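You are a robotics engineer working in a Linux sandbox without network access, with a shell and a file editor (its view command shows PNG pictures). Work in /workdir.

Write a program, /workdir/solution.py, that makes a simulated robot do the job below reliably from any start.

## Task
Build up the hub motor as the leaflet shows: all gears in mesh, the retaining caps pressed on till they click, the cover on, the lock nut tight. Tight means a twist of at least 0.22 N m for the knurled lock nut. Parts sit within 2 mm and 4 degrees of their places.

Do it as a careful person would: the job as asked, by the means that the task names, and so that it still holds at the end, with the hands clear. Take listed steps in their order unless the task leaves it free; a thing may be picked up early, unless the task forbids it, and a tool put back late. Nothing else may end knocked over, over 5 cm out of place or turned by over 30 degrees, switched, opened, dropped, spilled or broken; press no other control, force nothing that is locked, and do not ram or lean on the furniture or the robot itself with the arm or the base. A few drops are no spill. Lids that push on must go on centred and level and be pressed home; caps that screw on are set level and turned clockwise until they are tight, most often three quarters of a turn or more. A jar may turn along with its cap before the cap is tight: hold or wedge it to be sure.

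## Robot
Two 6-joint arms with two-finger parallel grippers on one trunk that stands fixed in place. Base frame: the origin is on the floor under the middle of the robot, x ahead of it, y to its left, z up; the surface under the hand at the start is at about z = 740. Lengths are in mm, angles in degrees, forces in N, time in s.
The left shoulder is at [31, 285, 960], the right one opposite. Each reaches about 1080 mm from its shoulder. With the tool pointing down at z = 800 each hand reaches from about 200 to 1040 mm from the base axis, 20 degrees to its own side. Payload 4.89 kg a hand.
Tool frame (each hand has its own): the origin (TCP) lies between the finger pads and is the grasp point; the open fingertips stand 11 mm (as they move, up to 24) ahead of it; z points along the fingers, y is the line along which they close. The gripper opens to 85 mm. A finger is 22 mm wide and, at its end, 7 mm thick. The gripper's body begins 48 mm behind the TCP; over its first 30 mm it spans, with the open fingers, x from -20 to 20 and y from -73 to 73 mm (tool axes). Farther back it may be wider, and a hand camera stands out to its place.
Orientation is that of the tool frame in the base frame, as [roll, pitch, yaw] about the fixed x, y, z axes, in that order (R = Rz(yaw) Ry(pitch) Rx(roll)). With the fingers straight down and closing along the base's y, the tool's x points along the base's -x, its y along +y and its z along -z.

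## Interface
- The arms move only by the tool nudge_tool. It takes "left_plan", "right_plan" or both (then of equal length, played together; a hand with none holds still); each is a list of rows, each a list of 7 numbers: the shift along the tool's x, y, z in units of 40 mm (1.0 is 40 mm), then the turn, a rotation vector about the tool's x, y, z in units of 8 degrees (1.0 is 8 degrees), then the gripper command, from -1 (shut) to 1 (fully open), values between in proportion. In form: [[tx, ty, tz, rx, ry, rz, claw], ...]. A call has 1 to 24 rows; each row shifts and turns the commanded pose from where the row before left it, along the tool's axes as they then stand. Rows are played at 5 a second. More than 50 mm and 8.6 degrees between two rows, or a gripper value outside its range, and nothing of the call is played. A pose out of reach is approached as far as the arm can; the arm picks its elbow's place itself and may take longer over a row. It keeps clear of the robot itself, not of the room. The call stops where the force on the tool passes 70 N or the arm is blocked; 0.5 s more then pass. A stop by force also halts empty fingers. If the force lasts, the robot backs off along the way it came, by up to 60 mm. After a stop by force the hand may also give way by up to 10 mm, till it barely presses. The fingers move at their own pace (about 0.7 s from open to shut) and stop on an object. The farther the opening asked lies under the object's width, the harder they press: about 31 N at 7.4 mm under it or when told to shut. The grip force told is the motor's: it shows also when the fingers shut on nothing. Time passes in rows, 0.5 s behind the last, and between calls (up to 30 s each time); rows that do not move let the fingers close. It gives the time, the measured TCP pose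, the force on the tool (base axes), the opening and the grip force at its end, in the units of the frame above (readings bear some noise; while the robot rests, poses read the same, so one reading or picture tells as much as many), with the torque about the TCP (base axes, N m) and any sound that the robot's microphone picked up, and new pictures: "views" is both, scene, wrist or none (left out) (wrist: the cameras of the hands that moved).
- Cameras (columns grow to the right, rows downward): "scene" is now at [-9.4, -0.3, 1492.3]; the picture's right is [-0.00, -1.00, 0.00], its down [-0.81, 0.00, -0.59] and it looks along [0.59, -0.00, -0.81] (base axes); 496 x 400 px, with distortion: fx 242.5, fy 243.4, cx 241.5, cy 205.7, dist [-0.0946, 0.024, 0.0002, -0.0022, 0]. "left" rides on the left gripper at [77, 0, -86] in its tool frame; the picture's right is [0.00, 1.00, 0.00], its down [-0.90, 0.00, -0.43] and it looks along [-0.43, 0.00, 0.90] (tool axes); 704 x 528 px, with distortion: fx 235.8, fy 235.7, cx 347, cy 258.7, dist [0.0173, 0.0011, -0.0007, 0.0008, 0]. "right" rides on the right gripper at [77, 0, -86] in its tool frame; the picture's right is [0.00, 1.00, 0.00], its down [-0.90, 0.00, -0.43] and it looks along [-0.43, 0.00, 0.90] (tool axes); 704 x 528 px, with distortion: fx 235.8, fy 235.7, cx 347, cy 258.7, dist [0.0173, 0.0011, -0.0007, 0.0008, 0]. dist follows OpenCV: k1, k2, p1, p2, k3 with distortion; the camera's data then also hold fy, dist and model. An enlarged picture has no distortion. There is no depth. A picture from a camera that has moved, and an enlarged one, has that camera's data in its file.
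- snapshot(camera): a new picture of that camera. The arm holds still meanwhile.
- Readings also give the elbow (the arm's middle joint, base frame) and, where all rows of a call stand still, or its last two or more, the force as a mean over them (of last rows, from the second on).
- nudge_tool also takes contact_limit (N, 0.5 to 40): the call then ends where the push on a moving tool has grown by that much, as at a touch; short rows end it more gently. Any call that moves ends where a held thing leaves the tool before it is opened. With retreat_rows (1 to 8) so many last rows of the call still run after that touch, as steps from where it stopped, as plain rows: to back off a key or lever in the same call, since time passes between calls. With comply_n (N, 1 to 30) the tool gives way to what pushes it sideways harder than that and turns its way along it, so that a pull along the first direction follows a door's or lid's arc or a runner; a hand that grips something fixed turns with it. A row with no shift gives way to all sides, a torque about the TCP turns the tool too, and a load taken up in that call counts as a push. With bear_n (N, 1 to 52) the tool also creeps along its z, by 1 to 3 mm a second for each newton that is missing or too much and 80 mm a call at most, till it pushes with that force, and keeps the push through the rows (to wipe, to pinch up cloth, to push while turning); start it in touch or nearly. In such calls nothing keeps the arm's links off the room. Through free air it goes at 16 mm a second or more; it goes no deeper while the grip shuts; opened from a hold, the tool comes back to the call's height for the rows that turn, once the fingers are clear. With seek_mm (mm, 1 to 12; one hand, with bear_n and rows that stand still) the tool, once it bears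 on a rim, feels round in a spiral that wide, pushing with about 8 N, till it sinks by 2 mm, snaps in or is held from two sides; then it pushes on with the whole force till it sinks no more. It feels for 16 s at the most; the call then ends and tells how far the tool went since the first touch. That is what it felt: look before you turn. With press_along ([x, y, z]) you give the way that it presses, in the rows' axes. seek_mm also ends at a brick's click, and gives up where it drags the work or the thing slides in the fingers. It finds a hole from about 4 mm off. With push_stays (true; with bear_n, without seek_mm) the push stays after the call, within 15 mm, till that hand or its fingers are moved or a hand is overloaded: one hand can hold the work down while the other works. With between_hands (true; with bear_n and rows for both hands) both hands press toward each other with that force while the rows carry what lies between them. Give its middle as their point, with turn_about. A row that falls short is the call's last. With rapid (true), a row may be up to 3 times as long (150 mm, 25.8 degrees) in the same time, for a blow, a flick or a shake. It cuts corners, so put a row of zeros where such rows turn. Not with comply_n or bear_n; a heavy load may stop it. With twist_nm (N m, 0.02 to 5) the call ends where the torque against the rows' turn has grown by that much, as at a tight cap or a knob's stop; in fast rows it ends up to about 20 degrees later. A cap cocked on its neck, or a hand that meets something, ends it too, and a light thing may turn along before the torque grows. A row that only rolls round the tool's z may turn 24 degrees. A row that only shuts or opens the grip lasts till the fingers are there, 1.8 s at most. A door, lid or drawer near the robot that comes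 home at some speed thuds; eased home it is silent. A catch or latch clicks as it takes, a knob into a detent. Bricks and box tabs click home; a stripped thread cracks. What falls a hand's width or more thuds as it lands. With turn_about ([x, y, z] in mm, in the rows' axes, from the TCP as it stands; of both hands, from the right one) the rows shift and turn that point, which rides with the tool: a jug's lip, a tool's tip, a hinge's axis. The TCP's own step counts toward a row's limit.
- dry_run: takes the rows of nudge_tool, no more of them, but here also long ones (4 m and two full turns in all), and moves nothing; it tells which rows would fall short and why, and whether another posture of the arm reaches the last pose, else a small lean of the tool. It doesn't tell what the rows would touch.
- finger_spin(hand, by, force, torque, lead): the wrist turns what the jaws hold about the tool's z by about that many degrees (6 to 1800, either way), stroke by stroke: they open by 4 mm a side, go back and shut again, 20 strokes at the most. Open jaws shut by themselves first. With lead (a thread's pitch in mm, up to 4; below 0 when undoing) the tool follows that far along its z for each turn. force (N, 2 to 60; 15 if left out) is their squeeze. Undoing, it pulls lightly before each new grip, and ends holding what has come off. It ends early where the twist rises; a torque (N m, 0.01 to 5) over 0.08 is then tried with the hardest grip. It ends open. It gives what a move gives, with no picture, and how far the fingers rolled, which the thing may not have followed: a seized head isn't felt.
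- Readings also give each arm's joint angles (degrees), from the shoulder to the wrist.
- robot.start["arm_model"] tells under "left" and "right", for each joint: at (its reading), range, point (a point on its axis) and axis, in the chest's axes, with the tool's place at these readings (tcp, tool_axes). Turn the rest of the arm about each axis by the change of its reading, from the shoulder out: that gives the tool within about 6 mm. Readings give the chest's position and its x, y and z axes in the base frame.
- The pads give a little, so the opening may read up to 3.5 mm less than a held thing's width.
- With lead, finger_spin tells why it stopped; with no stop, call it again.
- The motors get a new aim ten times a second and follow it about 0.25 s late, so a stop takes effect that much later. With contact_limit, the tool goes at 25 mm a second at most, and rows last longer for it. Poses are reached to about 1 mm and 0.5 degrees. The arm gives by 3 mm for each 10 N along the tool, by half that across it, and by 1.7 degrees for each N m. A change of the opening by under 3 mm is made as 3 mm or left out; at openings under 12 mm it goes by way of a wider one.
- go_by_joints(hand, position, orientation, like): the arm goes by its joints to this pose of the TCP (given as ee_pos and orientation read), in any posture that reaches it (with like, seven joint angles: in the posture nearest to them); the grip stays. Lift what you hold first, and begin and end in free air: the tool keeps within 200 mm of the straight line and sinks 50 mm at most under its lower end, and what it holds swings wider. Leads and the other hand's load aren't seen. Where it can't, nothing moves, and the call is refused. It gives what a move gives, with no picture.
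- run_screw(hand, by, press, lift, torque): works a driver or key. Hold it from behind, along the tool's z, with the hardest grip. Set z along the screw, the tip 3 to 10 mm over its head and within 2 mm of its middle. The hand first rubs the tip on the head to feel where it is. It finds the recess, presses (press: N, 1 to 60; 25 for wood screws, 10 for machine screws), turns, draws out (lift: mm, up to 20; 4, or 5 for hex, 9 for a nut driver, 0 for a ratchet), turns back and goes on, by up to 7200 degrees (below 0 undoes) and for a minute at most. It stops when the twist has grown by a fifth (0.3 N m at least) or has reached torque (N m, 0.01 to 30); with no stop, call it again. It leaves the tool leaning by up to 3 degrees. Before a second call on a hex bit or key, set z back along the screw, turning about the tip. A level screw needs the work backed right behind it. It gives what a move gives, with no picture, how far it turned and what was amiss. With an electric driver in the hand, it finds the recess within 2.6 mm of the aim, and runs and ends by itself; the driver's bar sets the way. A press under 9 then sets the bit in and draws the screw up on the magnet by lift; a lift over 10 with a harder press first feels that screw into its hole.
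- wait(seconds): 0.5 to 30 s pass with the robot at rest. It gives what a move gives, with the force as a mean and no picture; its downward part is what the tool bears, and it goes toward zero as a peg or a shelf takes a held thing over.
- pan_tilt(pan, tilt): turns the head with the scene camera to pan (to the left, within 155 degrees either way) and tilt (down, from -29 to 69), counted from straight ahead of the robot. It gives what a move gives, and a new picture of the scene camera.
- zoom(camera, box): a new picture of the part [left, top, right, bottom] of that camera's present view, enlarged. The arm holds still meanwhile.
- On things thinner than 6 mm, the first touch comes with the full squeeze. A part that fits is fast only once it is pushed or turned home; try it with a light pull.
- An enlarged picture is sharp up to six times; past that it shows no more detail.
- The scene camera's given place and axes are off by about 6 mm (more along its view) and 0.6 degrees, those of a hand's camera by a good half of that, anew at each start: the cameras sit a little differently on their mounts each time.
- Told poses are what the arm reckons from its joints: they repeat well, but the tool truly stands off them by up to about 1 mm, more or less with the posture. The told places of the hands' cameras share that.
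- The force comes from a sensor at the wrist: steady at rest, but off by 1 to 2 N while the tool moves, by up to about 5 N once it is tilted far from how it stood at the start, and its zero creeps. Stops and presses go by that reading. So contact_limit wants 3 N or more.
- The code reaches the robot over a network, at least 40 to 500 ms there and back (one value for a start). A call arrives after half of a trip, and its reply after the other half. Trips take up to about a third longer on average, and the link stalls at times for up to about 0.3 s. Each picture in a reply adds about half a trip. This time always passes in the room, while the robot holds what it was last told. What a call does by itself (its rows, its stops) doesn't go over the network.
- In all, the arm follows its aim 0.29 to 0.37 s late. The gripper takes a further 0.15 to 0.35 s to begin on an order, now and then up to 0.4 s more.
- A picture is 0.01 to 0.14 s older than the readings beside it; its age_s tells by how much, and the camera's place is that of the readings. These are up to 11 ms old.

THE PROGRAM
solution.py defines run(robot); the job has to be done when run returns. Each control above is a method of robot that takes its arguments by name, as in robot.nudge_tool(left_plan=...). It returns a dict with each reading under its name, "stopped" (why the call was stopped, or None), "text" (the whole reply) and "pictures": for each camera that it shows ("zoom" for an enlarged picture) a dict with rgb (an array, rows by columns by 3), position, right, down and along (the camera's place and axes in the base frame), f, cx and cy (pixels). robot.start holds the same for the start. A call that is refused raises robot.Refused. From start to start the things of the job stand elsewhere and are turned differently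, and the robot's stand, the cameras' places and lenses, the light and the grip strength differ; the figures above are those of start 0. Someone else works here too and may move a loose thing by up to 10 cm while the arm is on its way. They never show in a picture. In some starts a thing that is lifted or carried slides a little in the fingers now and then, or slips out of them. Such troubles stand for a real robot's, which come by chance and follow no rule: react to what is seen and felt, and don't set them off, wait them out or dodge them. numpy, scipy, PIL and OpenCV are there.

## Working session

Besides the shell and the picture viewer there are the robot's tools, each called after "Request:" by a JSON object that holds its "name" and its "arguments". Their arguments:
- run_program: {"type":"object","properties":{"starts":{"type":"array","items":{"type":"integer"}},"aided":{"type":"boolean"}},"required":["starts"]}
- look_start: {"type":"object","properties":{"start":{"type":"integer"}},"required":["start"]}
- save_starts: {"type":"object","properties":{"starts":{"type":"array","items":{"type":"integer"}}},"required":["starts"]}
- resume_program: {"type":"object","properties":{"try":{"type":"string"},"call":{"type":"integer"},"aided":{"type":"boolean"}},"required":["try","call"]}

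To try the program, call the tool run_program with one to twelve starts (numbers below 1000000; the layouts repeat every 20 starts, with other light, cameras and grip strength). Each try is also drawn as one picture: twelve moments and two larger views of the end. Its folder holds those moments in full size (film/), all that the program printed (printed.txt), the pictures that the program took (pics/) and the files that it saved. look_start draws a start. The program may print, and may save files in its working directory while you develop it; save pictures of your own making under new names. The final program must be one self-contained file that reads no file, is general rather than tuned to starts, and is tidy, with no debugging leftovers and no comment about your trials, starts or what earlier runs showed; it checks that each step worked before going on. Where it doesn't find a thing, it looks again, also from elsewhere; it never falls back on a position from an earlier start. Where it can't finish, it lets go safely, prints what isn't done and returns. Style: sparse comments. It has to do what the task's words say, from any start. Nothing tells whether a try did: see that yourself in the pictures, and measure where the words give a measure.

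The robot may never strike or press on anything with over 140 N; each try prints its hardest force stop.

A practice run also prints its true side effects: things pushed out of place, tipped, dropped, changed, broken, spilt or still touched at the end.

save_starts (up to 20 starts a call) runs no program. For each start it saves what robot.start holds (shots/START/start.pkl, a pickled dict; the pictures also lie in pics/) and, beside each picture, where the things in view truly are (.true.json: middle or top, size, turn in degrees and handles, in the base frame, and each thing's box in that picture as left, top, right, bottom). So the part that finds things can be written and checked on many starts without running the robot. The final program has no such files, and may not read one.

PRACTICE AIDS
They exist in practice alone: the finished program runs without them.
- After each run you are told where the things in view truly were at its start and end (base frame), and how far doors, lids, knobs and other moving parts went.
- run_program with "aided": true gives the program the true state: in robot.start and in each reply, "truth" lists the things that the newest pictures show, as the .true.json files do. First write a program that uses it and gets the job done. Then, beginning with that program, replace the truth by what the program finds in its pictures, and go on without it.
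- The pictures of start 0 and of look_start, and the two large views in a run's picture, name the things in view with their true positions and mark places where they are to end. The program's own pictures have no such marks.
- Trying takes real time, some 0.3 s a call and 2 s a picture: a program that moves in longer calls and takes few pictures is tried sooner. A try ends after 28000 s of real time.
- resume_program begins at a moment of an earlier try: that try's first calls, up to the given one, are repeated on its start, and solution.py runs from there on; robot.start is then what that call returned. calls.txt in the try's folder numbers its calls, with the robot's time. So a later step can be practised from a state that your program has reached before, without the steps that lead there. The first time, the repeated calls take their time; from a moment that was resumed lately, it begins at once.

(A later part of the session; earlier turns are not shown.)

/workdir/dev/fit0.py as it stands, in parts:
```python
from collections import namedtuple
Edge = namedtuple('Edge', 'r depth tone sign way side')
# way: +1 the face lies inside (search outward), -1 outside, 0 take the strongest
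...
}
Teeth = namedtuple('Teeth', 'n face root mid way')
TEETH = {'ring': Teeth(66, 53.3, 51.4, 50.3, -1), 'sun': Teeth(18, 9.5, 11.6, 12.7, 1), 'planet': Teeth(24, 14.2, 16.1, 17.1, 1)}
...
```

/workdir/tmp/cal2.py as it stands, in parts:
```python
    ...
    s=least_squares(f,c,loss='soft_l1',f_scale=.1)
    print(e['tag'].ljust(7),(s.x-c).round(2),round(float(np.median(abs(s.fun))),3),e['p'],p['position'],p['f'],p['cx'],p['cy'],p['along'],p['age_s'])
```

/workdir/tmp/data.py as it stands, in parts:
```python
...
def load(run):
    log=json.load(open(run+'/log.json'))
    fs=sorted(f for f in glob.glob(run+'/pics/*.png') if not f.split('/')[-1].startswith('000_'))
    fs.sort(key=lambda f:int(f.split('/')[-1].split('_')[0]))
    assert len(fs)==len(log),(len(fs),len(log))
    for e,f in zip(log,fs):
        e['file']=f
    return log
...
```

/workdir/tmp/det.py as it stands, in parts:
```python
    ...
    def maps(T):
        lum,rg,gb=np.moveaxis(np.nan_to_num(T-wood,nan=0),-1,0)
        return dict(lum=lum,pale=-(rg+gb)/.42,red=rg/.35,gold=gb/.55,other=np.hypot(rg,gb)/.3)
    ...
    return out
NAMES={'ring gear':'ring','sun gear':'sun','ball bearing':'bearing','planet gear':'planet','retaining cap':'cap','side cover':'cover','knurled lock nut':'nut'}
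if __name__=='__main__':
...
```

```bash
cd /workdir; cat > dev/a_vision.py <<'EOF'
"""Builds up the hub motor: ring gear, sun gear, bearings, planets, caps, cover and lock nut."""
from collections import namedtuple

import cv2
import numpy as np
from scipy import ndimage
from scipy.optimize import least_squares
from scipy.spatial.transform import Rotation

UP = np.array([0.0, 0.0, 1.0])

# The hub, in mm; heights count from its plate.
PLATE_OVER_TABLE = 63.0
PLATE_R, LIP_H = 56.55, 1.5
PIN_CIRCLE, PIN_H, AXLE_H = 31.5, 20.0, 55.0

# A round edge of a part: radius, depth under the top, the tone that steps there and the sign of that
# step going outward, the way from the top face to it (0: not by the face), and the half of it that
# shows (1 far, -1 near, 0 all).
Edge = namedtuple('Edge', 'r depth tone sign way side')
Teeth = namedtuple('Teeth', 'n face root mid way')
# Height, radius, width in the jaws, reach of the fingertips under the top, and height of the seat.
Part = namedtuple('Part', 'name height r width depth seat edges teeth')
RING = Part('ring gear', 12, 56, 9, 8, 0,
            (Edge(56.05, 0.6, 'pale', -1, 0, 1), Edge(55.55, 0, 'pale', -1, 0, -1)),
            Teeth(66, 53.3, 51.4, 50.3, -1))
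SUN = Part('sun gear', 18, 15, 29.5, 12, 0, (Edge(7.0, 0, 'lum', 1, -1, 0),), Teeth(18, 9.5, 11.6, 12.7, 1))
BEARING = Part('ball bearing', 13, 11, 22, 9, 0,
               (Edge(6.07, 0, 'red', 1, 0, 0), Edge(9.18, 0, 'red', -1, 0, 0)), None)
PLANET = Part('planet gear', 14, 19.5, 38.7, 7, 0,
              (Edge(12.05, 0, 'lum', 1, -1, 0),), Teeth(24, 14.2, 16.18, 17.1, 1))
CAP = Part('retaining cap', 9, 13, 26, 6.5, 14,
           (Edge(12.7, 0.6, 'lum', 1, 0, 1), Edge(12.85, 8.9, 'lum', 1, 0, -1)), None)
COVER = Part('side cover', 41, 63, 35, 11, 1.5,
             (Edge(7.02, 0, 'lum', 1, -1, 0), Edge(17.55, 0, 'lum', -1, 0, 0)), None)
NUT = Part('lock nut', 12, 15, 30, 9, 42.5,
           (Edge(7.19, 0, 'lum', 1, -1, 0), Edge(14.02, 0, 'pale', -1, 1, 0)), None)

Pose = namedtuple('Pose', 'top axis phase support')
Sighting = namedtuple('Sighting', 'part xy score')


def rays(degrees):
    a = np.radians(degrees)
    return np.stack([np.cos(a), np.sin(a), 0 * a], -1)


def circle(n):
    return rays(np.arange(n) * 360 / n)


def wrap(a, period=360.0):
    return (a + period / 2) % period - period / 2


def tilt_of(axis):
    return np.degrees(np.arccos(min(1.0, abs(axis[2]))))


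def tone(rgb, name):
    r, g, b = np.moveaxis(np.log(rgb + 10), -1, 0)
    return {'lum': (r + g + b) / 3, 'pale': b - r, 'red': r - g}[name]


class View:
    """A picture with its camera; `fix` is the camera's shift and turn on its mount."""

    def __init__(self, picture, fix=np.zeros(6)):
        self.image = cv2.GaussianBlur(picture['rgb'].astype('f4'), (0, 0), 0.8)
        self.told_pos = np.array(picture['position'], float)
        self.told_axes = np.array([picture[k] for k in ('right', 'down', 'along')], float).T
        self.f = np.array([picture['f'], picture.get('fy') or picture['f']])
        self.c = np.array([picture['cx'], picture['cy']])
        self.dist = picture.get('dist')
        self.correct(fix)

    def correct(self, fix):
        self.pos = self.told_pos + self.told_axes @ fix[:3]
        self.axes = self.told_axes @ Rotation.from_rotvec(fix[3:], degrees=True).as_matrix()

    def slopes(self, points):
        q = (points - self.pos) @ self.axes
        return q[..., :2] / np.maximum(q[..., 2:], 1e-3)

    def project(self, points):
        s = self.slopes(points)
        if self.dist is not None:
            r2 = np.minimum((s ** 2).sum(-1, keepdims=True), 4)
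            s = s * (1 + r2 * (self.dist[0] + r2 * self.dist[1]))
        return s * self.f + self.c

    def sample(self, points):
        uv = self.project(points).astype('f4')
        return cv2.remap(self.image, uv[..., 0], uv[..., 1], cv2.INTER_LINEAR, borderValue=(np.nan,) * 3)

    def radii(self, pixels, centre, axis=UP):
        """How far from `centre` these pixels lie in the plane through it."""
        d = np.c_[(pixels - self.c) / self.f, np.ones(len(pixels))] @ self.axes.T
        hits = self.pos + d * (((centre - self.pos) @ axis) / (d @ axis))[:, None]
        return np.linalg.norm(hits - centre, axis=1)


def grid(centre, half, res):
    gx, gy = (np.arange(-int(h / res), int(h / res) + 1) * res for h in np.broadcast_to(half, 2))
    return centre + np.stack(np.broadcast_arrays(gx[:, None], gy[None, :], 0.0), -1)


def around(plane, r, n=12):
    """The map as it is r cells away, in each of n directions."""
    return np.stack([np.roll(plane, tuple(-np.round(r * u[:2]).astype(int)), (0, 1)) for u in circle(n)])


def spot_hub(view, z):
    """The bright plate within its dark lip: rough middle and score."""
    points = grid(np.array([600.0, 0.0, z]), (330, 450), 3.0)
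    lum = tone(view.sample(points), 'lum')
    step = np.nan_to_num(around(lum, 17, 24) - around(lum, 20.7, 24))
    score = np.sort(step, 0)[2:12].mean(0)
    return points[np.unravel_index(score.argmax(), score.shape)], score.max()


def colours(view, points, hub):
    """Maps of how the colour differs from the bare table's, and where the table can be seen."""
    log = np.log(view.sample(points) + 6)
    sx, sy = np.moveaxis(view.slopes(points), -1, 0)
    seen = np.isfinite(log[..., 0]) & ((sy < 0.12) | (abs(sx) < 0.24) & (sy < 0.6))
    for r, h in ((80, -50), (80, -25), (80, -10), (66, 2), (66, 30), (20, 45), (18, 68)):
        k = (view.pos[2] - points[0, 0, 2]) / (view.pos[2] - hub[2] - h)
        seen &= np.linalg.norm(points[..., :2] - view.pos[:2] - k * (hub - view.pos)[:2], axis=-1) > k * r
    rg, gb = log[..., 0] - log[..., 1], log[..., 1] - log[..., 2]
    wood = seen & (rg + gb >= np.percentile((rg + gb)[seen], 30))
    lum, rg, gb = (np.where(seen, m - np.median(m[wood]), 0) for m in (log[..., 1], rg, gb))
    return dict(lum=lum, pale=-(rg + gb) / 0.42, red=(rg - np.maximum(gb, 0)) / 0.35, gold=(gb - rg / 2) / 0.5,
                other=np.hypot(rg, gb) / 0.3, seen=seen)


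def spot_parts(view, centre, half, hub):
    """Loose parts on the table, a test for places in clear view, and points on the leaflet's foot."""
    res = 1.25
    points = grid(np.r_[centre[:2], hub[2] - PLATE_OVER_TABLE + 13], half, res)
    low, high = colours(view, points, hub), colours(view, points + 14 * UP, hub)

    def at(name, r, maps=low):
        return around(maps[name], r / res)

    def all_round(*rings):
        return np.partition(np.minimum(np.min(rings, 0), 1), 4, axis=0)[:4].mean(0)

    def some(ring):
        return np.clip(ring, 0, 1).mean(0)

    def clutter(r, maps=low):
        return np.clip(np.sort(at('other', r, maps), 0)[8] - 0.25, 0, 1)

    darker = np.clip((np.median(at('lum', 22), 0) - at('lum', 5).max(0)) / 0.5, 0, 1)
    bored = np.clip((at('lum', 14) - at('lum', 8.5)).mean(0) / 0.2, 0, 1)
    scores = {
        RING: all_round(at('pale', 53.5)) - clutter(63) - clutter(35),
        SUN: (all_round(at('gold', 9.5)) + some(at('gold', 4)) + some(at('gold', 13))) / 2.4
        - some(at('gold', 22)) - clutter(26),
        BEARING: all_round(at('red', 7.6)) - clutter(20) - np.clip(low['red'] - 0.5, 0, 1),
        PLANET: all_round(at('pale', 14.5) / 0.55) * bored - clutter(29),
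        CAP: all_round(at('pale', 9), at('pale', 4)) * darker - clutter(22) - 0.3 * some(at('pale', 16)),
        COVER: all_round(at('pale', 30, high), at('pale', 59, high)) - 0.5 * some(at('pale', 67, high))
        - 0.5 * clutter(76, high),
        NUT: all_round(at('pale', 9.5), at('pale', 12)) - clutter(19)
        - np.clip(at('pale', 2.5).mean(0) - 0.4, 0, 1),
    }
    peaks = []
    for part, score in scores.items():
        score = cv2.GaussianBlur(score.astype('f4'), (0, 0), 0.8)
        for at_peak in zip(*np.nonzero((score == ndimage.maximum_filter(score, 25)) & (score > 0.35))):
            peaks.append(Sighting(part, points[at_peak][:2], float(score[at_peak])))
    found = []
    for s in sorted(peaks, key=lambda s: -s.score):
        if all(np.linalg.norm(s.xy - t.xy) > 20 or RING in (s.part, t.part) and s.part != t.part for t in found):
            found.append(s)

    margin = ndimage.distance_transform_edt(np.pad(low['seen'], 1))[1:-1, 1:-1] * res

    def in_view(s):
        i, j = np.round((s.xy - points[0, 0, :2]) / res).astype(int)
        return 0 <= i < margin.shape[0] and 0 <= j < margin.shape[1] and margin[i, j] > s.part.r + 8

    paper = (low['pale'] > 0.3) & (low['lum'] > -0.4) & (points[..., 0] > hub[0] + 130)
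    paper = cv2.morphologyEx(paper.astype('u1'), cv2.MORPH_CLOSE, np.ones((3, 3)))
    paper = cv2.morphologyEx(paper, cv2.MORPH_OPEN, np.ones((3, 45)), borderValue=0)
    first = paper.argmax(0)
    foot = [points[i, j] for j, i in enumerate(first) if i > 3 and low['seen'][i - 3, j]]
    foot = [view.pos + (p - view.pos) * (1 + 13 / (view.pos[2] - p[2])) for p in foot[::4]]
    return found, in_view, foot


def arc(view, centre, side, n):
    u = circle(n)
    away = (centre - view.pos)[:2]
    return u[side * (u[:, :2] @ away) >= 0.15 * abs(side) * np.linalg.norm(away)]


def locate(view, edges, top, reach):
    """The best match of round edges within `reach` of `top`, at its height."""
    res = 0.5 if edges[0].r > 30 else 0.25
    m = int(reach / res)
    score = 0
    for e in edges:
        plane = tone(view.sample(grid(top - e.depth * UP, reach + e.r + 2, res)), e.tone)
        gx, gy = (np.nan_to_num(g) / 0.02 for g in np.gradient(cv2.GaussianBlur(plane, (0, 0), 1.0)))
        for u in arc(view, top, e.side, 72):
            i, j = len(plane) // 2 - m + np.round(u[:2] * e.r / res).astype(int)
            x, y = (g[i:i + 2 * m + 1, j:j + 2 * m + 1] for g in (gx, gy))
            score = score + np.tanh(e.sign * (x * u[0] + y * u[1])) - 0.5 * np.tanh(abs(x * u[1] - y * u[0]))
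    i, j = np.unravel_index(score.argmax(), score.shape)
    return top + [(i - m) * res, (j - m) * res, 0]


def edge_pixels(view, edge, top, frame, spokes, reach):
    """Where the edge crosses each spoke: the first step away from the top face, or the strongest."""
    u = spokes @ frame.T
    step = (edge.way or 1) * (0.12 if edge.r > 30 else 0.06)
    m = int(reach / abs(step)) + 3
    r = edge.r + np.arange(-m, m + 1) * step
    centre = top - edge.depth * frame[:, 2]
    across = np.cross(frame[:, 2], u)[:, None]
    rgb = np.mean([view.sample(centre + k * across + u[:, None] * r[:, None]) for k in np.linspace(-.35, .35, 5)], 0)
    level = np.log(rgb + 10) if edge.way else tone(rgb, edge.tone)
    slope = np.nan_to_num((level[:, 4:] - level[:, :-4]) / (4 * step))
    slope = np.sqrt((slope ** 2).mean(2)) if edge.way else edge.sign * slope
    before, mid, after = slope[:, :-2], slope[:, 1:-1], slope[:, 2:]
    least = np.maximum(0.15 if edge.way else 0.08, 0.15 * slope.max(1, keepdims=True))
    peak = (mid >= before) & (mid > after) & (mid > least)
    k = (peak if edge.way else peak * mid).argmax(1)
    before, mid, after = (a[np.arange(len(k)), k] for a in (before, mid, after))
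    r = r[k + 3] + step * np.clip((before - after) / (2 * np.minimum(before - 2 * mid + after, -1e-6)), -1, 1)
    return view.project(centre + u * r[:, None])[peak.any(1)]


def tooth_phase(view, teeth, top, frame):
    """The bearing of one tooth, in degrees."""
    angles = np.arange(teeth.n * 12) * 30 / teeth.n
    u = (rays(angles) @ frame.T)[:, None]
    mid, face = (np.log(view.sample(top + u * (r + np.linspace(-0.4, 0.4, 5))[:, None]).mean(1) + 10)
                 for r in (teeth.mid, teeth.face))
    alike = np.nan_to_num(np.exp(-((mid - face) ** 2).sum(1) / 0.03))
    return np.degrees(np.angle((alike * np.exp(1j * teeth.n * np.radians(angles))).sum())) / teeth.n


def measure(view, part, top, reach, slack_z=0.01, slack_tilt=0.01):
    """The pose of a part whose top is near `top`; the slacks tell how far height and tilt are open."""
    def frame(x):
        return Rotation.from_rotvec([x[3], x[4], 0], degrees=True).as_matrix()

    def misfit(x):
        axis = frame(x)[:, 2]
        errors = [view.radii(pixels, x[:3] - e.depth * axis, axis) - e.r for e, pixels in found]
        return np.concatenate(errors + [0.2 * np.r_[(x[2] - top[2]) / slack_z, x[3:] / slack_tilt]])

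    x, phase, teeth = np.r_[locate(view, part.edges, top, reach), 0, 0], 0.0, part.teeth
    for window in (1.3, 0.9, 0.5):
        marks = [(e, arc(view, x[:3], e.side, 96)) for e in part.edges]
        if teeth and window < 1:
            phase = tooth_phase(view, teeth, x[:3], frame(x))
            gaps = rays(phase + (np.arange(teeth.n) + 0.5) * 360 / teeth.n).repeat(48 // teeth.n + 1, 0)
            marks.append((Edge(teeth.root, 0, 'lum', 0, teeth.way, 0), gaps))
        found = [(e, edge_pixels(view, e, x[:3], frame(x), spokes, window)) for e, spokes in marks]
        fit = least_squares(misfit, x, loss='soft_l1', f_scale=0.07, max_nfev=25)
        x = fit.x
    support = (abs(fit.fun[:-3]) < 0.2).sum() / sum(len(spokes) for _, spokes in marks)
    return Pose(x[:3], frame(x)[:, 2], phase, support)


def calibrate(views, hub):
    """The camera's place on its mount and the hub's middle, from views of the plate's edge."""
    edge = Edge(PLATE_R, 0, 'lum', -1, 0, 0)
    outlines = [edge_pixels(v, edge, locate(v, [edge], hub, 20), np.eye(3), circle(120), 3.5) for v in views]

    def misfit(x):
        centre, errors = np.r_[x[6:], hub[2]], []
        for view, pixels in zip(views, outlines):
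            view.correct(x[:6])
            errors.append(np.maximum(view.radii(pixels, centre), view.radii(pixels, centre + LIP_H * UP)) - PLATE_R)
        return np.concatenate(errors)

    x = least_squares(misfit, np.r_[np.zeros(6), hub[:2]], loss='soft_l1', f_scale=0.3).x
    return x[:6], np.r_[x[6:], hub[2]], np.median(abs(misfit(x)))


def pin_angle(views, hub):
    """The bearing of a pin: where the outlines of all three match best."""
    angles = np.arange(-60, 60, 0.1)
    score = 0
    for view in views:
        for turn in (0, 120, 240):
            feet = hub + PIN_CIRCLE * rays(angles + turn)
            side = np.cross(feet - view.pos, UP)
            side /= np.linalg.norm(side, axis=1, keepdims=True)
            axis = feet[:, None] + np.linspace(2, PIN_H - 2, 9)[:, None] * UP
            for way in (1, -1):
                inner, outer = (tone(view.sample(axis + way * r * side[:, None]), 'lum') for r in (3.5, 4.5))
                score = score + np.tanh(np.nan_to_num(outer - inner) / 0.3).sum(1)
    return angles[ndimage.gaussian_filter1d(score, 4, mode='wrap').argmax()]
EOF
cat > tmp/det2.py <<'EOF'
import sys; sys.path[:0]=['dev','tmp']
from a_vision import *; from data import *
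import pickle,time
np.set_printoptions(suppress=True,linewidth=200,precision=2)
NAMES={p.name:p for p in (RING,SUN,BEARING,PLANET,CAP,COVER)}; NAMES['knurled lock nut']=NUT
cal=pickle.load(open('tmp/cal.pkl','rb'))
TP={k:[] for k in NAMES.values()};FP={k:[] for k in NAMES.values()}
for run in sorted(glob.glob('runs/006_*')):
    log=load(run)
    for side in ('left','right'):
        V=[View(pic(e)) for e in log if e['tag']=='hub' and e['side']==side]
        t0=time.time();fix,hub,err=calibrate(V,np.r_[[e for e in log if e['tag']=='hub'][0]['hub'][:2],cal[run,side][1][2]])
        print(run,side,fix,hub,round(err,2),round(pin_angle(V,hub),2),round(time.time()-t0,2))
    feet=[]
    for e in log:
        if e['tag'] not in('survey','near'): continue
        v=View(pic(e),cal[run,e['side']][0]); p=np.array(e['p']); hub=cal[run,e['side']][1]
        t0=time.time()
        D,inview,foot=spot_parts(v,p+[15,0,0],(270,380) if e['tag']=='survey' else (180,220),hub); dt=time.time()-t0
        feet+=foot
        used=set()
        for t in e['truth']:
            if t['name'] not in NAMES: continue
            k=NAMES[t['name']]; c=np.array(t['centre'])
            m=[(d[2],np.linalg.norm(d[1]-c[:2]),i) for i,d in enumerate(D) if d[0]==k and np.linalg.norm(d[1]-c[:2])<9]
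            used|={q[2] for q in m}
            if inview(Sighting(k,c[:2],1)):
                TP[k].append(max(m)[:2] if m else (0,0))
                if not m or max(m)[0]<.5: print('weak',k.name,c,m[:1],e['file'],(c-hub)[:2])
        for i,d in enumerate(D):
            if i not in used:
                near=[t['name'] for t in e['truth'] if np.linalg.norm(d[1]-t['centre'][:2])<15]
                FP[d[0]].append((round(d[2],2),near[0] if near else (d[1]-hub[:2]).round().tolist(),e['file'][9:-9]))
    feet=np.array(feet); b=np.floor(feet[:,1]/60)
    print({int(k*60):(int(feet[b==k,0].min()),int(np.median(feet[b==k,0]))) for k in np.unique(b)})
print(dt)
for k in TP:
    print(k.name,len(TP[k]),np.percentile(TP[k],[0,10,50,100],axis=0).T.ravel(),'FP',len(FP[k]),sorted(FP[k],key=lambda q:-q[0])[:5])
EOF
python3 tmp/det2.py
```

```text
runs/006_start0 left [ 4.89  0.92  0.29  0.21 -0.2  -0.05] [555.72   0.04 803.1 ] 0.09 -0.1 0.16
runs/006_start0 right [-0.23  9.41  0.65  1.95  0.29  1.03] [557.58   0.16 802.9 ] 1.58 2.5 0.14
{-300: (776, 780), -240: (776, 777), -180: (775, 777), -120: (775, 777), -60: (775, 776), 0: (775, 777), 60: (775, 777), 120: (775, 777), 180: (784, 787)}
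runs/006_start1 left [ 2.82  0.79 -0.3   0.17 -0.04 -0.2 ] [655.72 -49.76 802.8 ] 0.07 0.1 0.16
runs/006_start1 right [ 0.08 -1.39  0.98 -0.04 -0.4   0.25] [656.12 -50.9  802.9 ] 0.14 -0.1 0.14
{-300: (890, 890), -240: (887, 890), -180: (885, 887), -120: (883, 884), -60: (881, 882), 0: (878, 879), 60: (875, 877), 120: (875, 876), 180: (891, 891)}
runs/006_start16 left [-1.96  0.95 -1.74  0.13  0.3  -0.11] [555.79 -51.2  803.4 ] 0.12 0.0 0.17
runs/006_start16 right [ 2.49 -1.54 -2.46  0.02  0.01  0.42] [556.38 -49.44 803.  ] 0.11 0.0 0.16
{-360: (877, 877), -300: (775, 777), -240: (775, 775), -180: (774, 776), -120: (774, 776), -60: (774, 776), 0: (774, 776), 60: (775, 776), 120: (775, 777)}
runs/006_start2 left [0.21 0.89 0.73 0.24 0.37 0.1 ] [556.26  -0.41 803.2 ] 0.11 0.3 0.16
runs/006_start2 right [-3.59 -1.44  6.57 -0.45 -0.08  0.  ] [555.57  -0.29 802.4 ] 0.12 0.0 0.16
weak ball bearing [ 502. -344.  746.] [(0.4845092296600342, np.float64(1.3601470508735485), 6)] runs/006_start2/pics/062_zoom.png [ -53.54 -343.73]
{-540: (725, 725), -480: (725, 725), -360: (741, 741), -300: (741, 791), -240: (788, 790), -180: (787, 788), -120: (786, 787), -60: (785, 786), 0: (783, 785), 60: (783, 784), 120: (783, 784)}
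runs/006_start5 left [ 1.17  3.67 -0.62 -0.01  0.11 -0.13] [655.86 -48.82 803.1 ] 0.07 0.1 0.16
runs/006_start5 right [ 1.3   2.51  7.88 -0.09 -0.11  0.37] [654.68 -48.56 802.6 ] 0.11 0.1 0.15
{-360: (922, 945), -300: (880, 880), -240: (878, 880), -180: (878, 879), -120: (877, 878), -60: (876, 876), 0: (875, 876), 60: (874, 875), 120: (874, 876)}
runs/006_start9 left [-1.63  2.24 -2.09  0.23  0.12 -0.34] [555.21  49.47 803.2 ] 0.17 0.0 0.15
runs/006_start9 right [-3.78 -1.92 -3.46 -0.12 -0.09 -0.17] [556.19  49.01 803.2 ] 0.08 0.0 0.15
{-240: (783, 785), -180: (781, 783), -120: (779, 781), -60: (778, 780), 0: (778, 779), 60: (776, 777), 120: (775, 777), 180: (775, 777)}
0.1687319278717041
ring gear 13 [0.89 0.9  0.92 0.96 0.41 0.55 1.1  2.38] FP 0 []
sun gear 22 [0.59 0.87 1.05 1.24 0.34 0.37 1.21 3.13] FP 2 [(0.49, 'sun gear', 'start5/pics/038'), (0.38, [51.0, 166.0], 'start9/pics/064')]
ball bearing 64 [0.48 0.6  0.68 0.94 0.14 0.52 1.47 3.08] FP 0 []
planet gear 59 [0.86 0.95 0.97 0.99 0.28 0.84 1.56 3.37] FP 25 [(0.58, [288.0, -139.0], 'start9/pics/118'), (0.47, [262.0, 141.0], 'start2/pics/049'), (0.44, [249.0, -166.0], 'start9/pics/118'), (0.43, [254.0, -176.0], 'start2/pics/065'), (0.43, [293.0, -161.0], 'start9/pics/066')]
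retaining cap 63 [0.82 0.91 0.96 0.99 0.07 0.86 2.35 5.31] FP 9 [(0.77, [263.0, -85.0], 'start1/pics/118'), (0.75, [92.0, 159.0], 'start1/pics/056'), (0.75, [52.0, 446.0], 'start9/pics/007'), (0.49, [87.0, 254.0], 'start1/pics/044'), (0.47, [190.0, 159.0], 'start0/pics/066')]
side cover 12 [0.93 0.94 0.95 0.98 0.57 0.61 1.66 2.28] FP 0 []
lock nut 26 [0.76 0.84 0.96 0.99 0.07 0.57 1.   3.18] FP 0 []
```

```bash
cd /workdir; ls; ls dev tmp runs; cat dev/a_vision.py
```

```text
dev
pics
runs
shots
solution.py
start0
tmp
dev:
a_vision.py
base0.py
fit0.py
t1.py
t2.py
t3.py
t4.py
t5.py
v0.py
v1.py

runs:
002_start0
003_start0
004_start0
005_start0
006_start0
006_start1
006_start16
006_start2
006_start5
006_start9
007_start2

tmp:
a.png
b.png
c.png
cal.pkl
cal.py
cal2.py
d.png
data.py
det.py
det2.py
feat.py
fine.py
geo.py
grid.py
hub0.py
m0.png
m1.png
mont.py
outl.py
tri.py
x.py
"""Builds up the hub motor: ring gear, sun gear, bearings, planets, caps, cover and lock nut."""
from collections import namedtuple

import cv2
import numpy as np
from scipy import ndimage
from scipy.optimize import least_squares
from scipy.spatial.transform import Rotation

UP = np.array([0.0, 0.0, 1.0])

# The hub, in mm; heights count from its plate.
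PLATE_OVER_TABLE = 63.0
PLATE_R, LIP_H = 56.55, 1.5
PIN_CIRCLE, PIN_H, AXLE_H = 31.5, 20.0, 55.0

# A round edge of a part: radius, depth under the top, the tone that steps there and the sign of that
# step going outward, the way from the top face to it (0: not by the face), and the half of it that
# shows (1 far, -1 near, 0 all).
Edge = namedtuple('Edge', 'r depth tone sign way side')
Teeth = namedtuple('Teeth', 'n face root mid way')
# Height, radius, width in the jaws, reach of the fingertips under the top, and height of the seat.
Part = namedtuple('Part', 'name height r width depth seat edges teeth')
RING = Part('ring gear', 12, 56, 9, 8, 0,
            (Edge(56.05, 0.6, 'pale', -1, 0, 1), Edge(55.55, 0, 'pale', -1, 0, -1)),
            Teeth(66, 53.3, 51.4, 50.3, -1))
SUN = Part('sun gear', 18, 15, 29.5, 12, 0, (Edge(7.0, 0, 'lum', 1, -1, 0),), Teeth(18, 9.5, 11.6, 12.7, 1))
BEARING = Part('ball bearing', 13, 11, 22, 9, 0,
               (Edge(6.07, 0, 'red', 1, 0, 0), Edge(9.18, 0, 'red', -1, 0, 0)), None)
PLANET = Part('planet gear', 14, 19.5, 38.7, 7, 0,
              (Edge(12.05, 0, 'lum', 1, -1, 0),), Teeth(24, 14.2, 16.18, 17.1, 1))
CAP = Part('retaining cap', 9, 13, 26, 6.5, 14,
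           (Edge(12.7, 0.6, 'lum', 1, 0, 1), Edge(12.85, 8.9, 'lum', 1, 0, -1)), None)
COVER = Part('side cover', 41, 63, 35, 11, 1.5,
             (Edge(7.02, 0, 'lum', 1, -1, 0), Edge(17.55, 0, 'lum', -1, 0, 0)), None)
NUT = Part('lock nut', 12, 15, 30, 9, 42.5,
           (Edge(7.19, 0, 'lum', 1, -1, 0), Edge(14.02, 0, 'pale', -1, 1, 0)), None)

Pose = namedtuple('Pose', 'top axis phase support')
Sighting = namedtuple('Sighting', 'part xy score')


def rays(degrees):
    a = np.radians(degrees)
    return np.stack([np.cos(a), np.sin(a), 0 * a], -1)


def circle(n):
    return rays(np.arange(n) * 360 / n)


def wrap(a, period=360.0):
    return (a + period / 2) % period - period / 2


def tilt_of(axis):
    return np.degrees(np.arccos(min(1.0, abs(axis[2]))))


def tone(rgb, name):
    r, g, b = np.moveaxis(np.log(rgb + 10), -1, 0)
    return {'lum': (r + g + b) / 3, 'pale': b - r, 'red': r - g}[name]


class View:
    """A picture with its camera; `fix` is the camera's shift and turn on its mount."""

    def __init__(self, picture, fix=np.zeros(6)):
        self.image = cv2.GaussianBlur(picture['rgb'].astype('f4'), (0, 0), 0.8)
        self.told_pos = np.array(picture['position'], float)
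        self.told_axes = np.array([picture[k] for k in ('right', 'down', 'along')], float).T
        self.f = np.array([picture['f'], picture.get('fy') or picture['f']])
        self.c = np.array([picture['cx'], picture['cy']])
        self.dist = picture.get('dist')
        self.correct(fix)

    def correct(self, fix):
        self.pos = self.told_pos + self.told_axes @ fix[:3]
        self.axes = self.told_axes @ Rotation.from_rotvec(fix[3:], degrees=True).as_matrix()

    def slopes(self, points):
        q = (points - self.pos) @ self.axes
        return q[..., :2] / np.maximum(q[..., 2:], 1e-3)

    def project(self, points):
        s = self.slopes(points)
        if self.dist is not None:
            r2 = np.minimum((s ** 2).sum(-1, keepdims=True), 4)
            s = s * (1 + r2 * (self.dist[0] + r2 * self.dist[1]))
        return s * self.f + self.c

    def sample(self, points):
        uv = self.project(points).astype('f4')
        return cv2.remap(self.image, uv[..., 0], uv[..., 1], cv2.INTER_LINEAR, borderValue=(np.nan,) * 3)

    def radii(self, pixels, centre, axis=UP):
        """How far from `centre` these pixels lie in the plane through it."""
        d = np.c_[(pixels - self.c) / self.f, np.ones(len(pixels))] @ self.axes.T
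        hits = self.pos + d * (((centre - self.pos) @ axis) / (d @ axis))[:, None]
        return np.linalg.norm(hits - centre, axis=1)


def grid(centre, half, res):
    gx, gy = (np.arange(-int(h / res), int(h / res) + 1) * res for h in np.broadcast_to(half, 2))
    return centre + np.stack(np.broadcast_arrays(gx[:, None], gy[None, :], 0.0), -1)


def around(plane, r, n=12):
    """The map as it is r cells away, in each of n directions."""
    return np.stack([np.roll(plane, tuple(-np.round(r * u[:2]).astype(int)), (0, 1)) for u in circle(n)])


def spot_hub(view, z):
    """The bright plate within its dark lip: rough middle and score."""
    points = grid(np.array([600.0, 0.0, z]), (330, 450), 3.0)
    lum = tone(view.sample(points), 'lum')
    step = np.nan_to_num(around(lum, 17, 24) - around(lum, 20.7, 24))
    score = np.sort(step, 0)[2:12].mean(0)
    return points[np.unravel_index(score.argmax(), score.shape)], score.max()


def colours(view, points, hub):
    """Maps of how the colour differs from the bare table's, and where the table can be seen."""
    log = np.log(view.sample(points) + 6)
    sx, sy = np.moveaxis(view.slopes(points), -1, 0)
    seen = np.isfinite(log[..., 0]) & ((sy < 0.12) | (abs(sx) < 0.24) & (sy < 0.6))
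    for r, h in ((80, -50), (80, -25), (80, -10), (66, 2), (66, 30), (20, 45), (18, 68)):
        k = (view.pos[2] - points[0, 0, 2]) / (view.pos[2] - hub[2] - h)
        seen &= np.linalg.norm(points[..., :2] - view.pos[:2] - k * (hub - view.pos)[:2], axis=-1) > k * r
    rg, gb = log[..., 0] - log[..., 1], log[..., 1] - log[..., 2]
    wood = seen & (rg + gb >= np.percentile((rg + gb)[seen], 30))
    lum, rg, gb = (np.where(seen, m - np.median(m[wood]), 0) for m in (log[..., 1], rg, gb))
    return dict(lum=lum, pale=-(rg + gb) / 0.42, red=(rg - np.maximum(gb, 0)) / 0.35, gold=(gb - rg / 2) / 0.5,
                other=np.hypot(rg, gb) / 0.3, seen=seen)


def spot_parts(view, centre, half, hub):
    """Loose parts on the table, a test for places in clear view, and points on the leaflet's foot."""
    res = 1.25
    points = grid(np.r_[centre[:2], hub[2] - PLATE_OVER_TABLE + 13], half, res)
    low, high = colours(view, points, hub), colours(view, points + 14 * UP, hub)

    def at(name, r, maps=low):
        return around(maps[name], r / res)

    def all_round(*rings):
        return np.partition(np.minimum(np.min(rings, 0), 1), 4, axis=0)[:4].mean(0)

    def some(ring):
        return np.clip(ring, 0, 1).mean(0)

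    def clutter(r, maps=low):
        return np.clip(np.sort(at('other', r, maps), 0)[8] - 0.25, 0, 1)

    darker = np.clip((np.median(at('lum', 22), 0) - at('lum', 5).max(0)) / 0.5, 0, 1)
    bored = np.clip((at('lum', 14) - at('lum', 8.5)).mean(0) / 0.2, 0, 1)
    scores = {
        RING: all_round(at('pale', 53.5)) - clutter(63) - clutter(35),
        SUN: (all_round(at('gold', 9.5)) + some(at('gold', 4)) + some(at('gold', 13))) / 2.4
        - some(at('gold', 22)) - clutter(26),
        BEARING: all_round(at('red', 7.6)) - clutter(20) - np.clip(low['red'] - 0.5, 0, 1),
        PLANET: all_round(at('pale', 14.5) / 0.55) * bored - clutter(29),
        CAP: all_round(at('pale', 9), at('pale', 4)) * darker - clutter(22) - 0.3 * some(at('pale', 16)),
        COVER: all_round(at('pale', 30, high), at('pale', 59, high)) - 0.5 * some(at('pale', 67, high))
        - 0.5 * clutter(76, high),
        NUT: all_round(at('pale', 9.5), at('pale', 12)) - clutter(19)
        - np.clip(at('pale', 2.5).mean(0) - 0.4, 0, 1),
    }
    peaks = []
    for part, score in scores.items():
        score = cv2.GaussianBlur(score.astype('f4'), (0, 0), 0.8)
        for at_peak in zip(*np.nonzero((score == ndimage.maximum_filter(score, 25)) & (score > 0.35))):
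            peaks.append(Sighting(part, points[at_peak][:2], float(score[at_peak])))
    found = []
    for s in sorted(peaks, key=lambda s: -s.score):
        if all(np.linalg.norm(s.xy - t.xy) > 20 or RING in (s.part, t.part) and s.part != t.part for t in found):
            found.append(s)

    margin = ndimage.distance_transform_edt(np.pad(low['seen'], 1))[1:-1, 1:-1] * res

    def in_view(s):
        i, j = np.round((s.xy - points[0, 0, :2]) / res).astype(int)
        return 0 <= i < margin.shape[0] and 0 <= j < margin.shape[1] and margin[i, j] > s.part.r + 8

    paper = (low['pale'] > 0.3) & (low['lum'] > -0.4) & (points[..., 0] > hub[0] + 130)
    paper = cv2.morphologyEx(paper.astype('u1'), cv2.MORPH_CLOSE, np.ones((3, 3)))
    paper = cv2.morphologyEx(paper, cv2.MORPH_OPEN, np.ones((3, 45)), borderValue=0)
    first = paper.argmax(0)
    foot = [points[i, j] for j, i in enumerate(first) if i > 3 and low['seen'][i - 3, j]]
    foot = [view.pos + (p - view.pos) * (1 + 13 / (view.pos[2] - p[2])) for p in foot[::4]]
    return found, in_view, foot


def arc(view, centre, side, n):
    u = circle(n)
    away = (centre - view.pos)[:2]
    return u[side * (u[:, :2] @ away) >= 0.15 * abs(side) * np.linalg.norm(away)]


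def locate(view, edges, top, reach):
    """The best match of round edges within `reach` of `top`, at its height."""
    res = 0.5 if edges[0].r > 30 else 0.25
    m = int(reach / res)
    score = 0
    for e in edges:
        plane = tone(view.sample(grid(top - e.depth * UP, reach + e.r + 2, res)), e.tone)
        gx, gy = (np.nan_to_num(g) / 0.02 for g in np.gradient(cv2.GaussianBlur(plane, (0, 0), 1.0)))
        for u in arc(view, top, e.side, 72):
            i, j = len(plane) // 2 - m + np.round(u[:2] * e.r / res).astype(int)
            x, y = (g[i:i + 2 * m + 1, j:j + 2 * m + 1] for g in (gx, gy))
            score = score + np.tanh(e.sign * (x * u[0] + y * u[1])) - 0.5 * np.tanh(abs(x * u[1] - y * u[0]))
    i, j = np.unravel_index(score.argmax(), score.shape)
    return top + [(i - m) * res, (j - m) * res, 0]


def edge_pixels(view, edge, top, frame, spokes, reach):
    """Where the edge crosses each spoke: the first step away from the top face, or the strongest."""
    u = spokes @ frame.T
    step = (edge.way or 1) * (0.12 if edge.r > 30 else 0.06)
    m = int(reach / abs(step)) + 3
    r = edge.r + np.arange(-m, m + 1) * step
    centre = top - edge.depth * frame[:, 2]
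    across = np.cross(frame[:, 2], u)[:, None]
    rgb = np.mean([view.sample(centre + k * across + u[:, None] * r[:, None]) for k in np.linspace(-.35, .35, 5)], 0)
    level = np.log(rgb + 10) if edge.way else tone(rgb, edge.tone)
    slope = np.nan_to_num((level[:, 4:] - level[:, :-4]) / (4 * step))
    slope = np.sqrt((slope ** 2).mean(2)) if edge.way else edge.sign * slope
    before, mid, after = slope[:, :-2], slope[:, 1:-1], slope[:, 2:]
    least = np.maximum(0.15 if edge.way else 0.08, 0.15 * slope.max(1, keepdims=True))
    peak = (mid >= before) & (mid > after) & (mid > least)
    k = (peak if edge.way else peak * mid).argmax(1)
    before, mid, after = (a[np.arange(len(k)), k] for a in (before, mid, after))
    r = r[k + 3] + step * np.clip((before - after) / (2 * np.minimum(before - 2 * mid + after, -1e-6)), -1, 1)
    return view.project(centre + u * r[:, None])[peak.any(1)]


def tooth_phase(view, teeth, top, frame):
    """The bearing of one tooth, in degrees."""
    angles = np.arange(teeth.n * 12) * 30 / teeth.n
    u = (rays(angles) @ frame.T)[:, None]
    mid, face = (np.log(view.sample(top + u * (r + np.linspace(-0.4, 0.4, 5))[:, None]).mean(1) + 10)
                 for r in (teeth.mid, teeth.face))
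    alike = np.nan_to_num(np.exp(-((mid - face) ** 2).sum(1) / 0.03))
    return np.degrees(np.angle((alike * np.exp(1j * teeth.n * np.radians(angles))).sum())) / teeth.n


def measure(view, part, top, reach, slack_z=0.01, slack_tilt=0.01):
    """The pose of a part whose top is near `top`; the slacks tell how far height and tilt are open."""
    def frame(x):
        return Rotation.from_rotvec([x[3], x[4], 0], degrees=True).as_matrix()

    def misfit(x):
        axis = frame(x)[:, 2]
        errors = [view.radii(pixels, x[:3] - e.depth * axis, axis) - e.r for e, pixels in found]
        return np.concatenate(errors + [0.2 * np.r_[(x[2] - top[2]) / slack_z, x[3:] / slack_tilt]])

    x, phase, teeth = np.r_[locate(view, part.edges, top, reach), 0, 0], 0.0, part.teeth
    for window in (1.3, 0.9, 0.5):
        marks = [(e, arc(view, x[:3], e.side, 96)) for e in part.edges]
        if teeth and window < 1:
            phase = tooth_phase(view, teeth, x[:3], frame(x))
            gaps = rays(phase + (np.arange(teeth.n) + 0.5) * 360 / teeth.n).repeat(48 // teeth.n + 1, 0)
            marks.append((Edge(teeth.root, 0, 'lum', 0, teeth.way, 0), gaps))
        found = [(e, edge_pixels(view, e, x[:3], frame(x), spokes, window)) for e, spokes in marks]
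        fit = least_squares(misfit, x, loss='soft_l1', f_scale=0.07, max_nfev=25)
        x = fit.x
    support = (abs(fit.fun[:-3]) < 0.2).sum() / sum(len(spokes) for _, spokes in marks)
    return Pose(x[:3], frame(x)[:, 2], phase, support)


def calibrate(views, hub):
    """The camera's place on its mount and the hub's middle, from views of the plate's edge."""
    edge = Edge(PLATE_R, 0, 'lum', -1, 0, 0)
    outlines = [edge_pixels(v, edge, locate(v, [edge], hub, 20), np.eye(3), circle(120), 3.5) for v in views]

    def misfit(x):
        centre, errors = np.r_[x[6:], hub[2]], []
        for view, pixels in zip(views, outlines):
            view.correct(x[:6])
            errors.append(np.maximum(view.radii(pixels, centre), view.radii(pixels, centre + LIP_H * UP)) - PLATE_R)
        return np.concatenate(errors)

    x = least_squares(misfit, np.r_[np.zeros(6), hub[:2]], loss='soft_l1', f_scale=0.3).x
    return x[:6], np.r_[x[6:], hub[2]], np.median(abs(misfit(x)))


def pin_angle(views, hub):
    """The bearing of a pin: where the outlines of all three match best."""
    angles = np.arange(-60, 60, 0.1)
    score = 0
    for view in views:
        for turn in (0, 120, 240):
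            feet = hub + PIN_CIRCLE * rays(angles + turn)
            side = np.cross(feet - view.pos, UP)
            side /= np.linalg.norm(side, axis=1, keepdims=True)
            axis = feet[:, None] + np.linspace(2, PIN_H - 2, 9)[:, None] * UP
            for way in (1, -1):
                inner, outer = (tone(view.sample(axis + way * r * side[:, None]), 'lum') for r in (3.5, 4.5))
                score = score + np.tanh(np.nan_to_num(outer - inner) / 0.3).sum(1)
    return angles[ndimage.gaussian_filter1d(score, 4, mode='wrap').argmax()]
```

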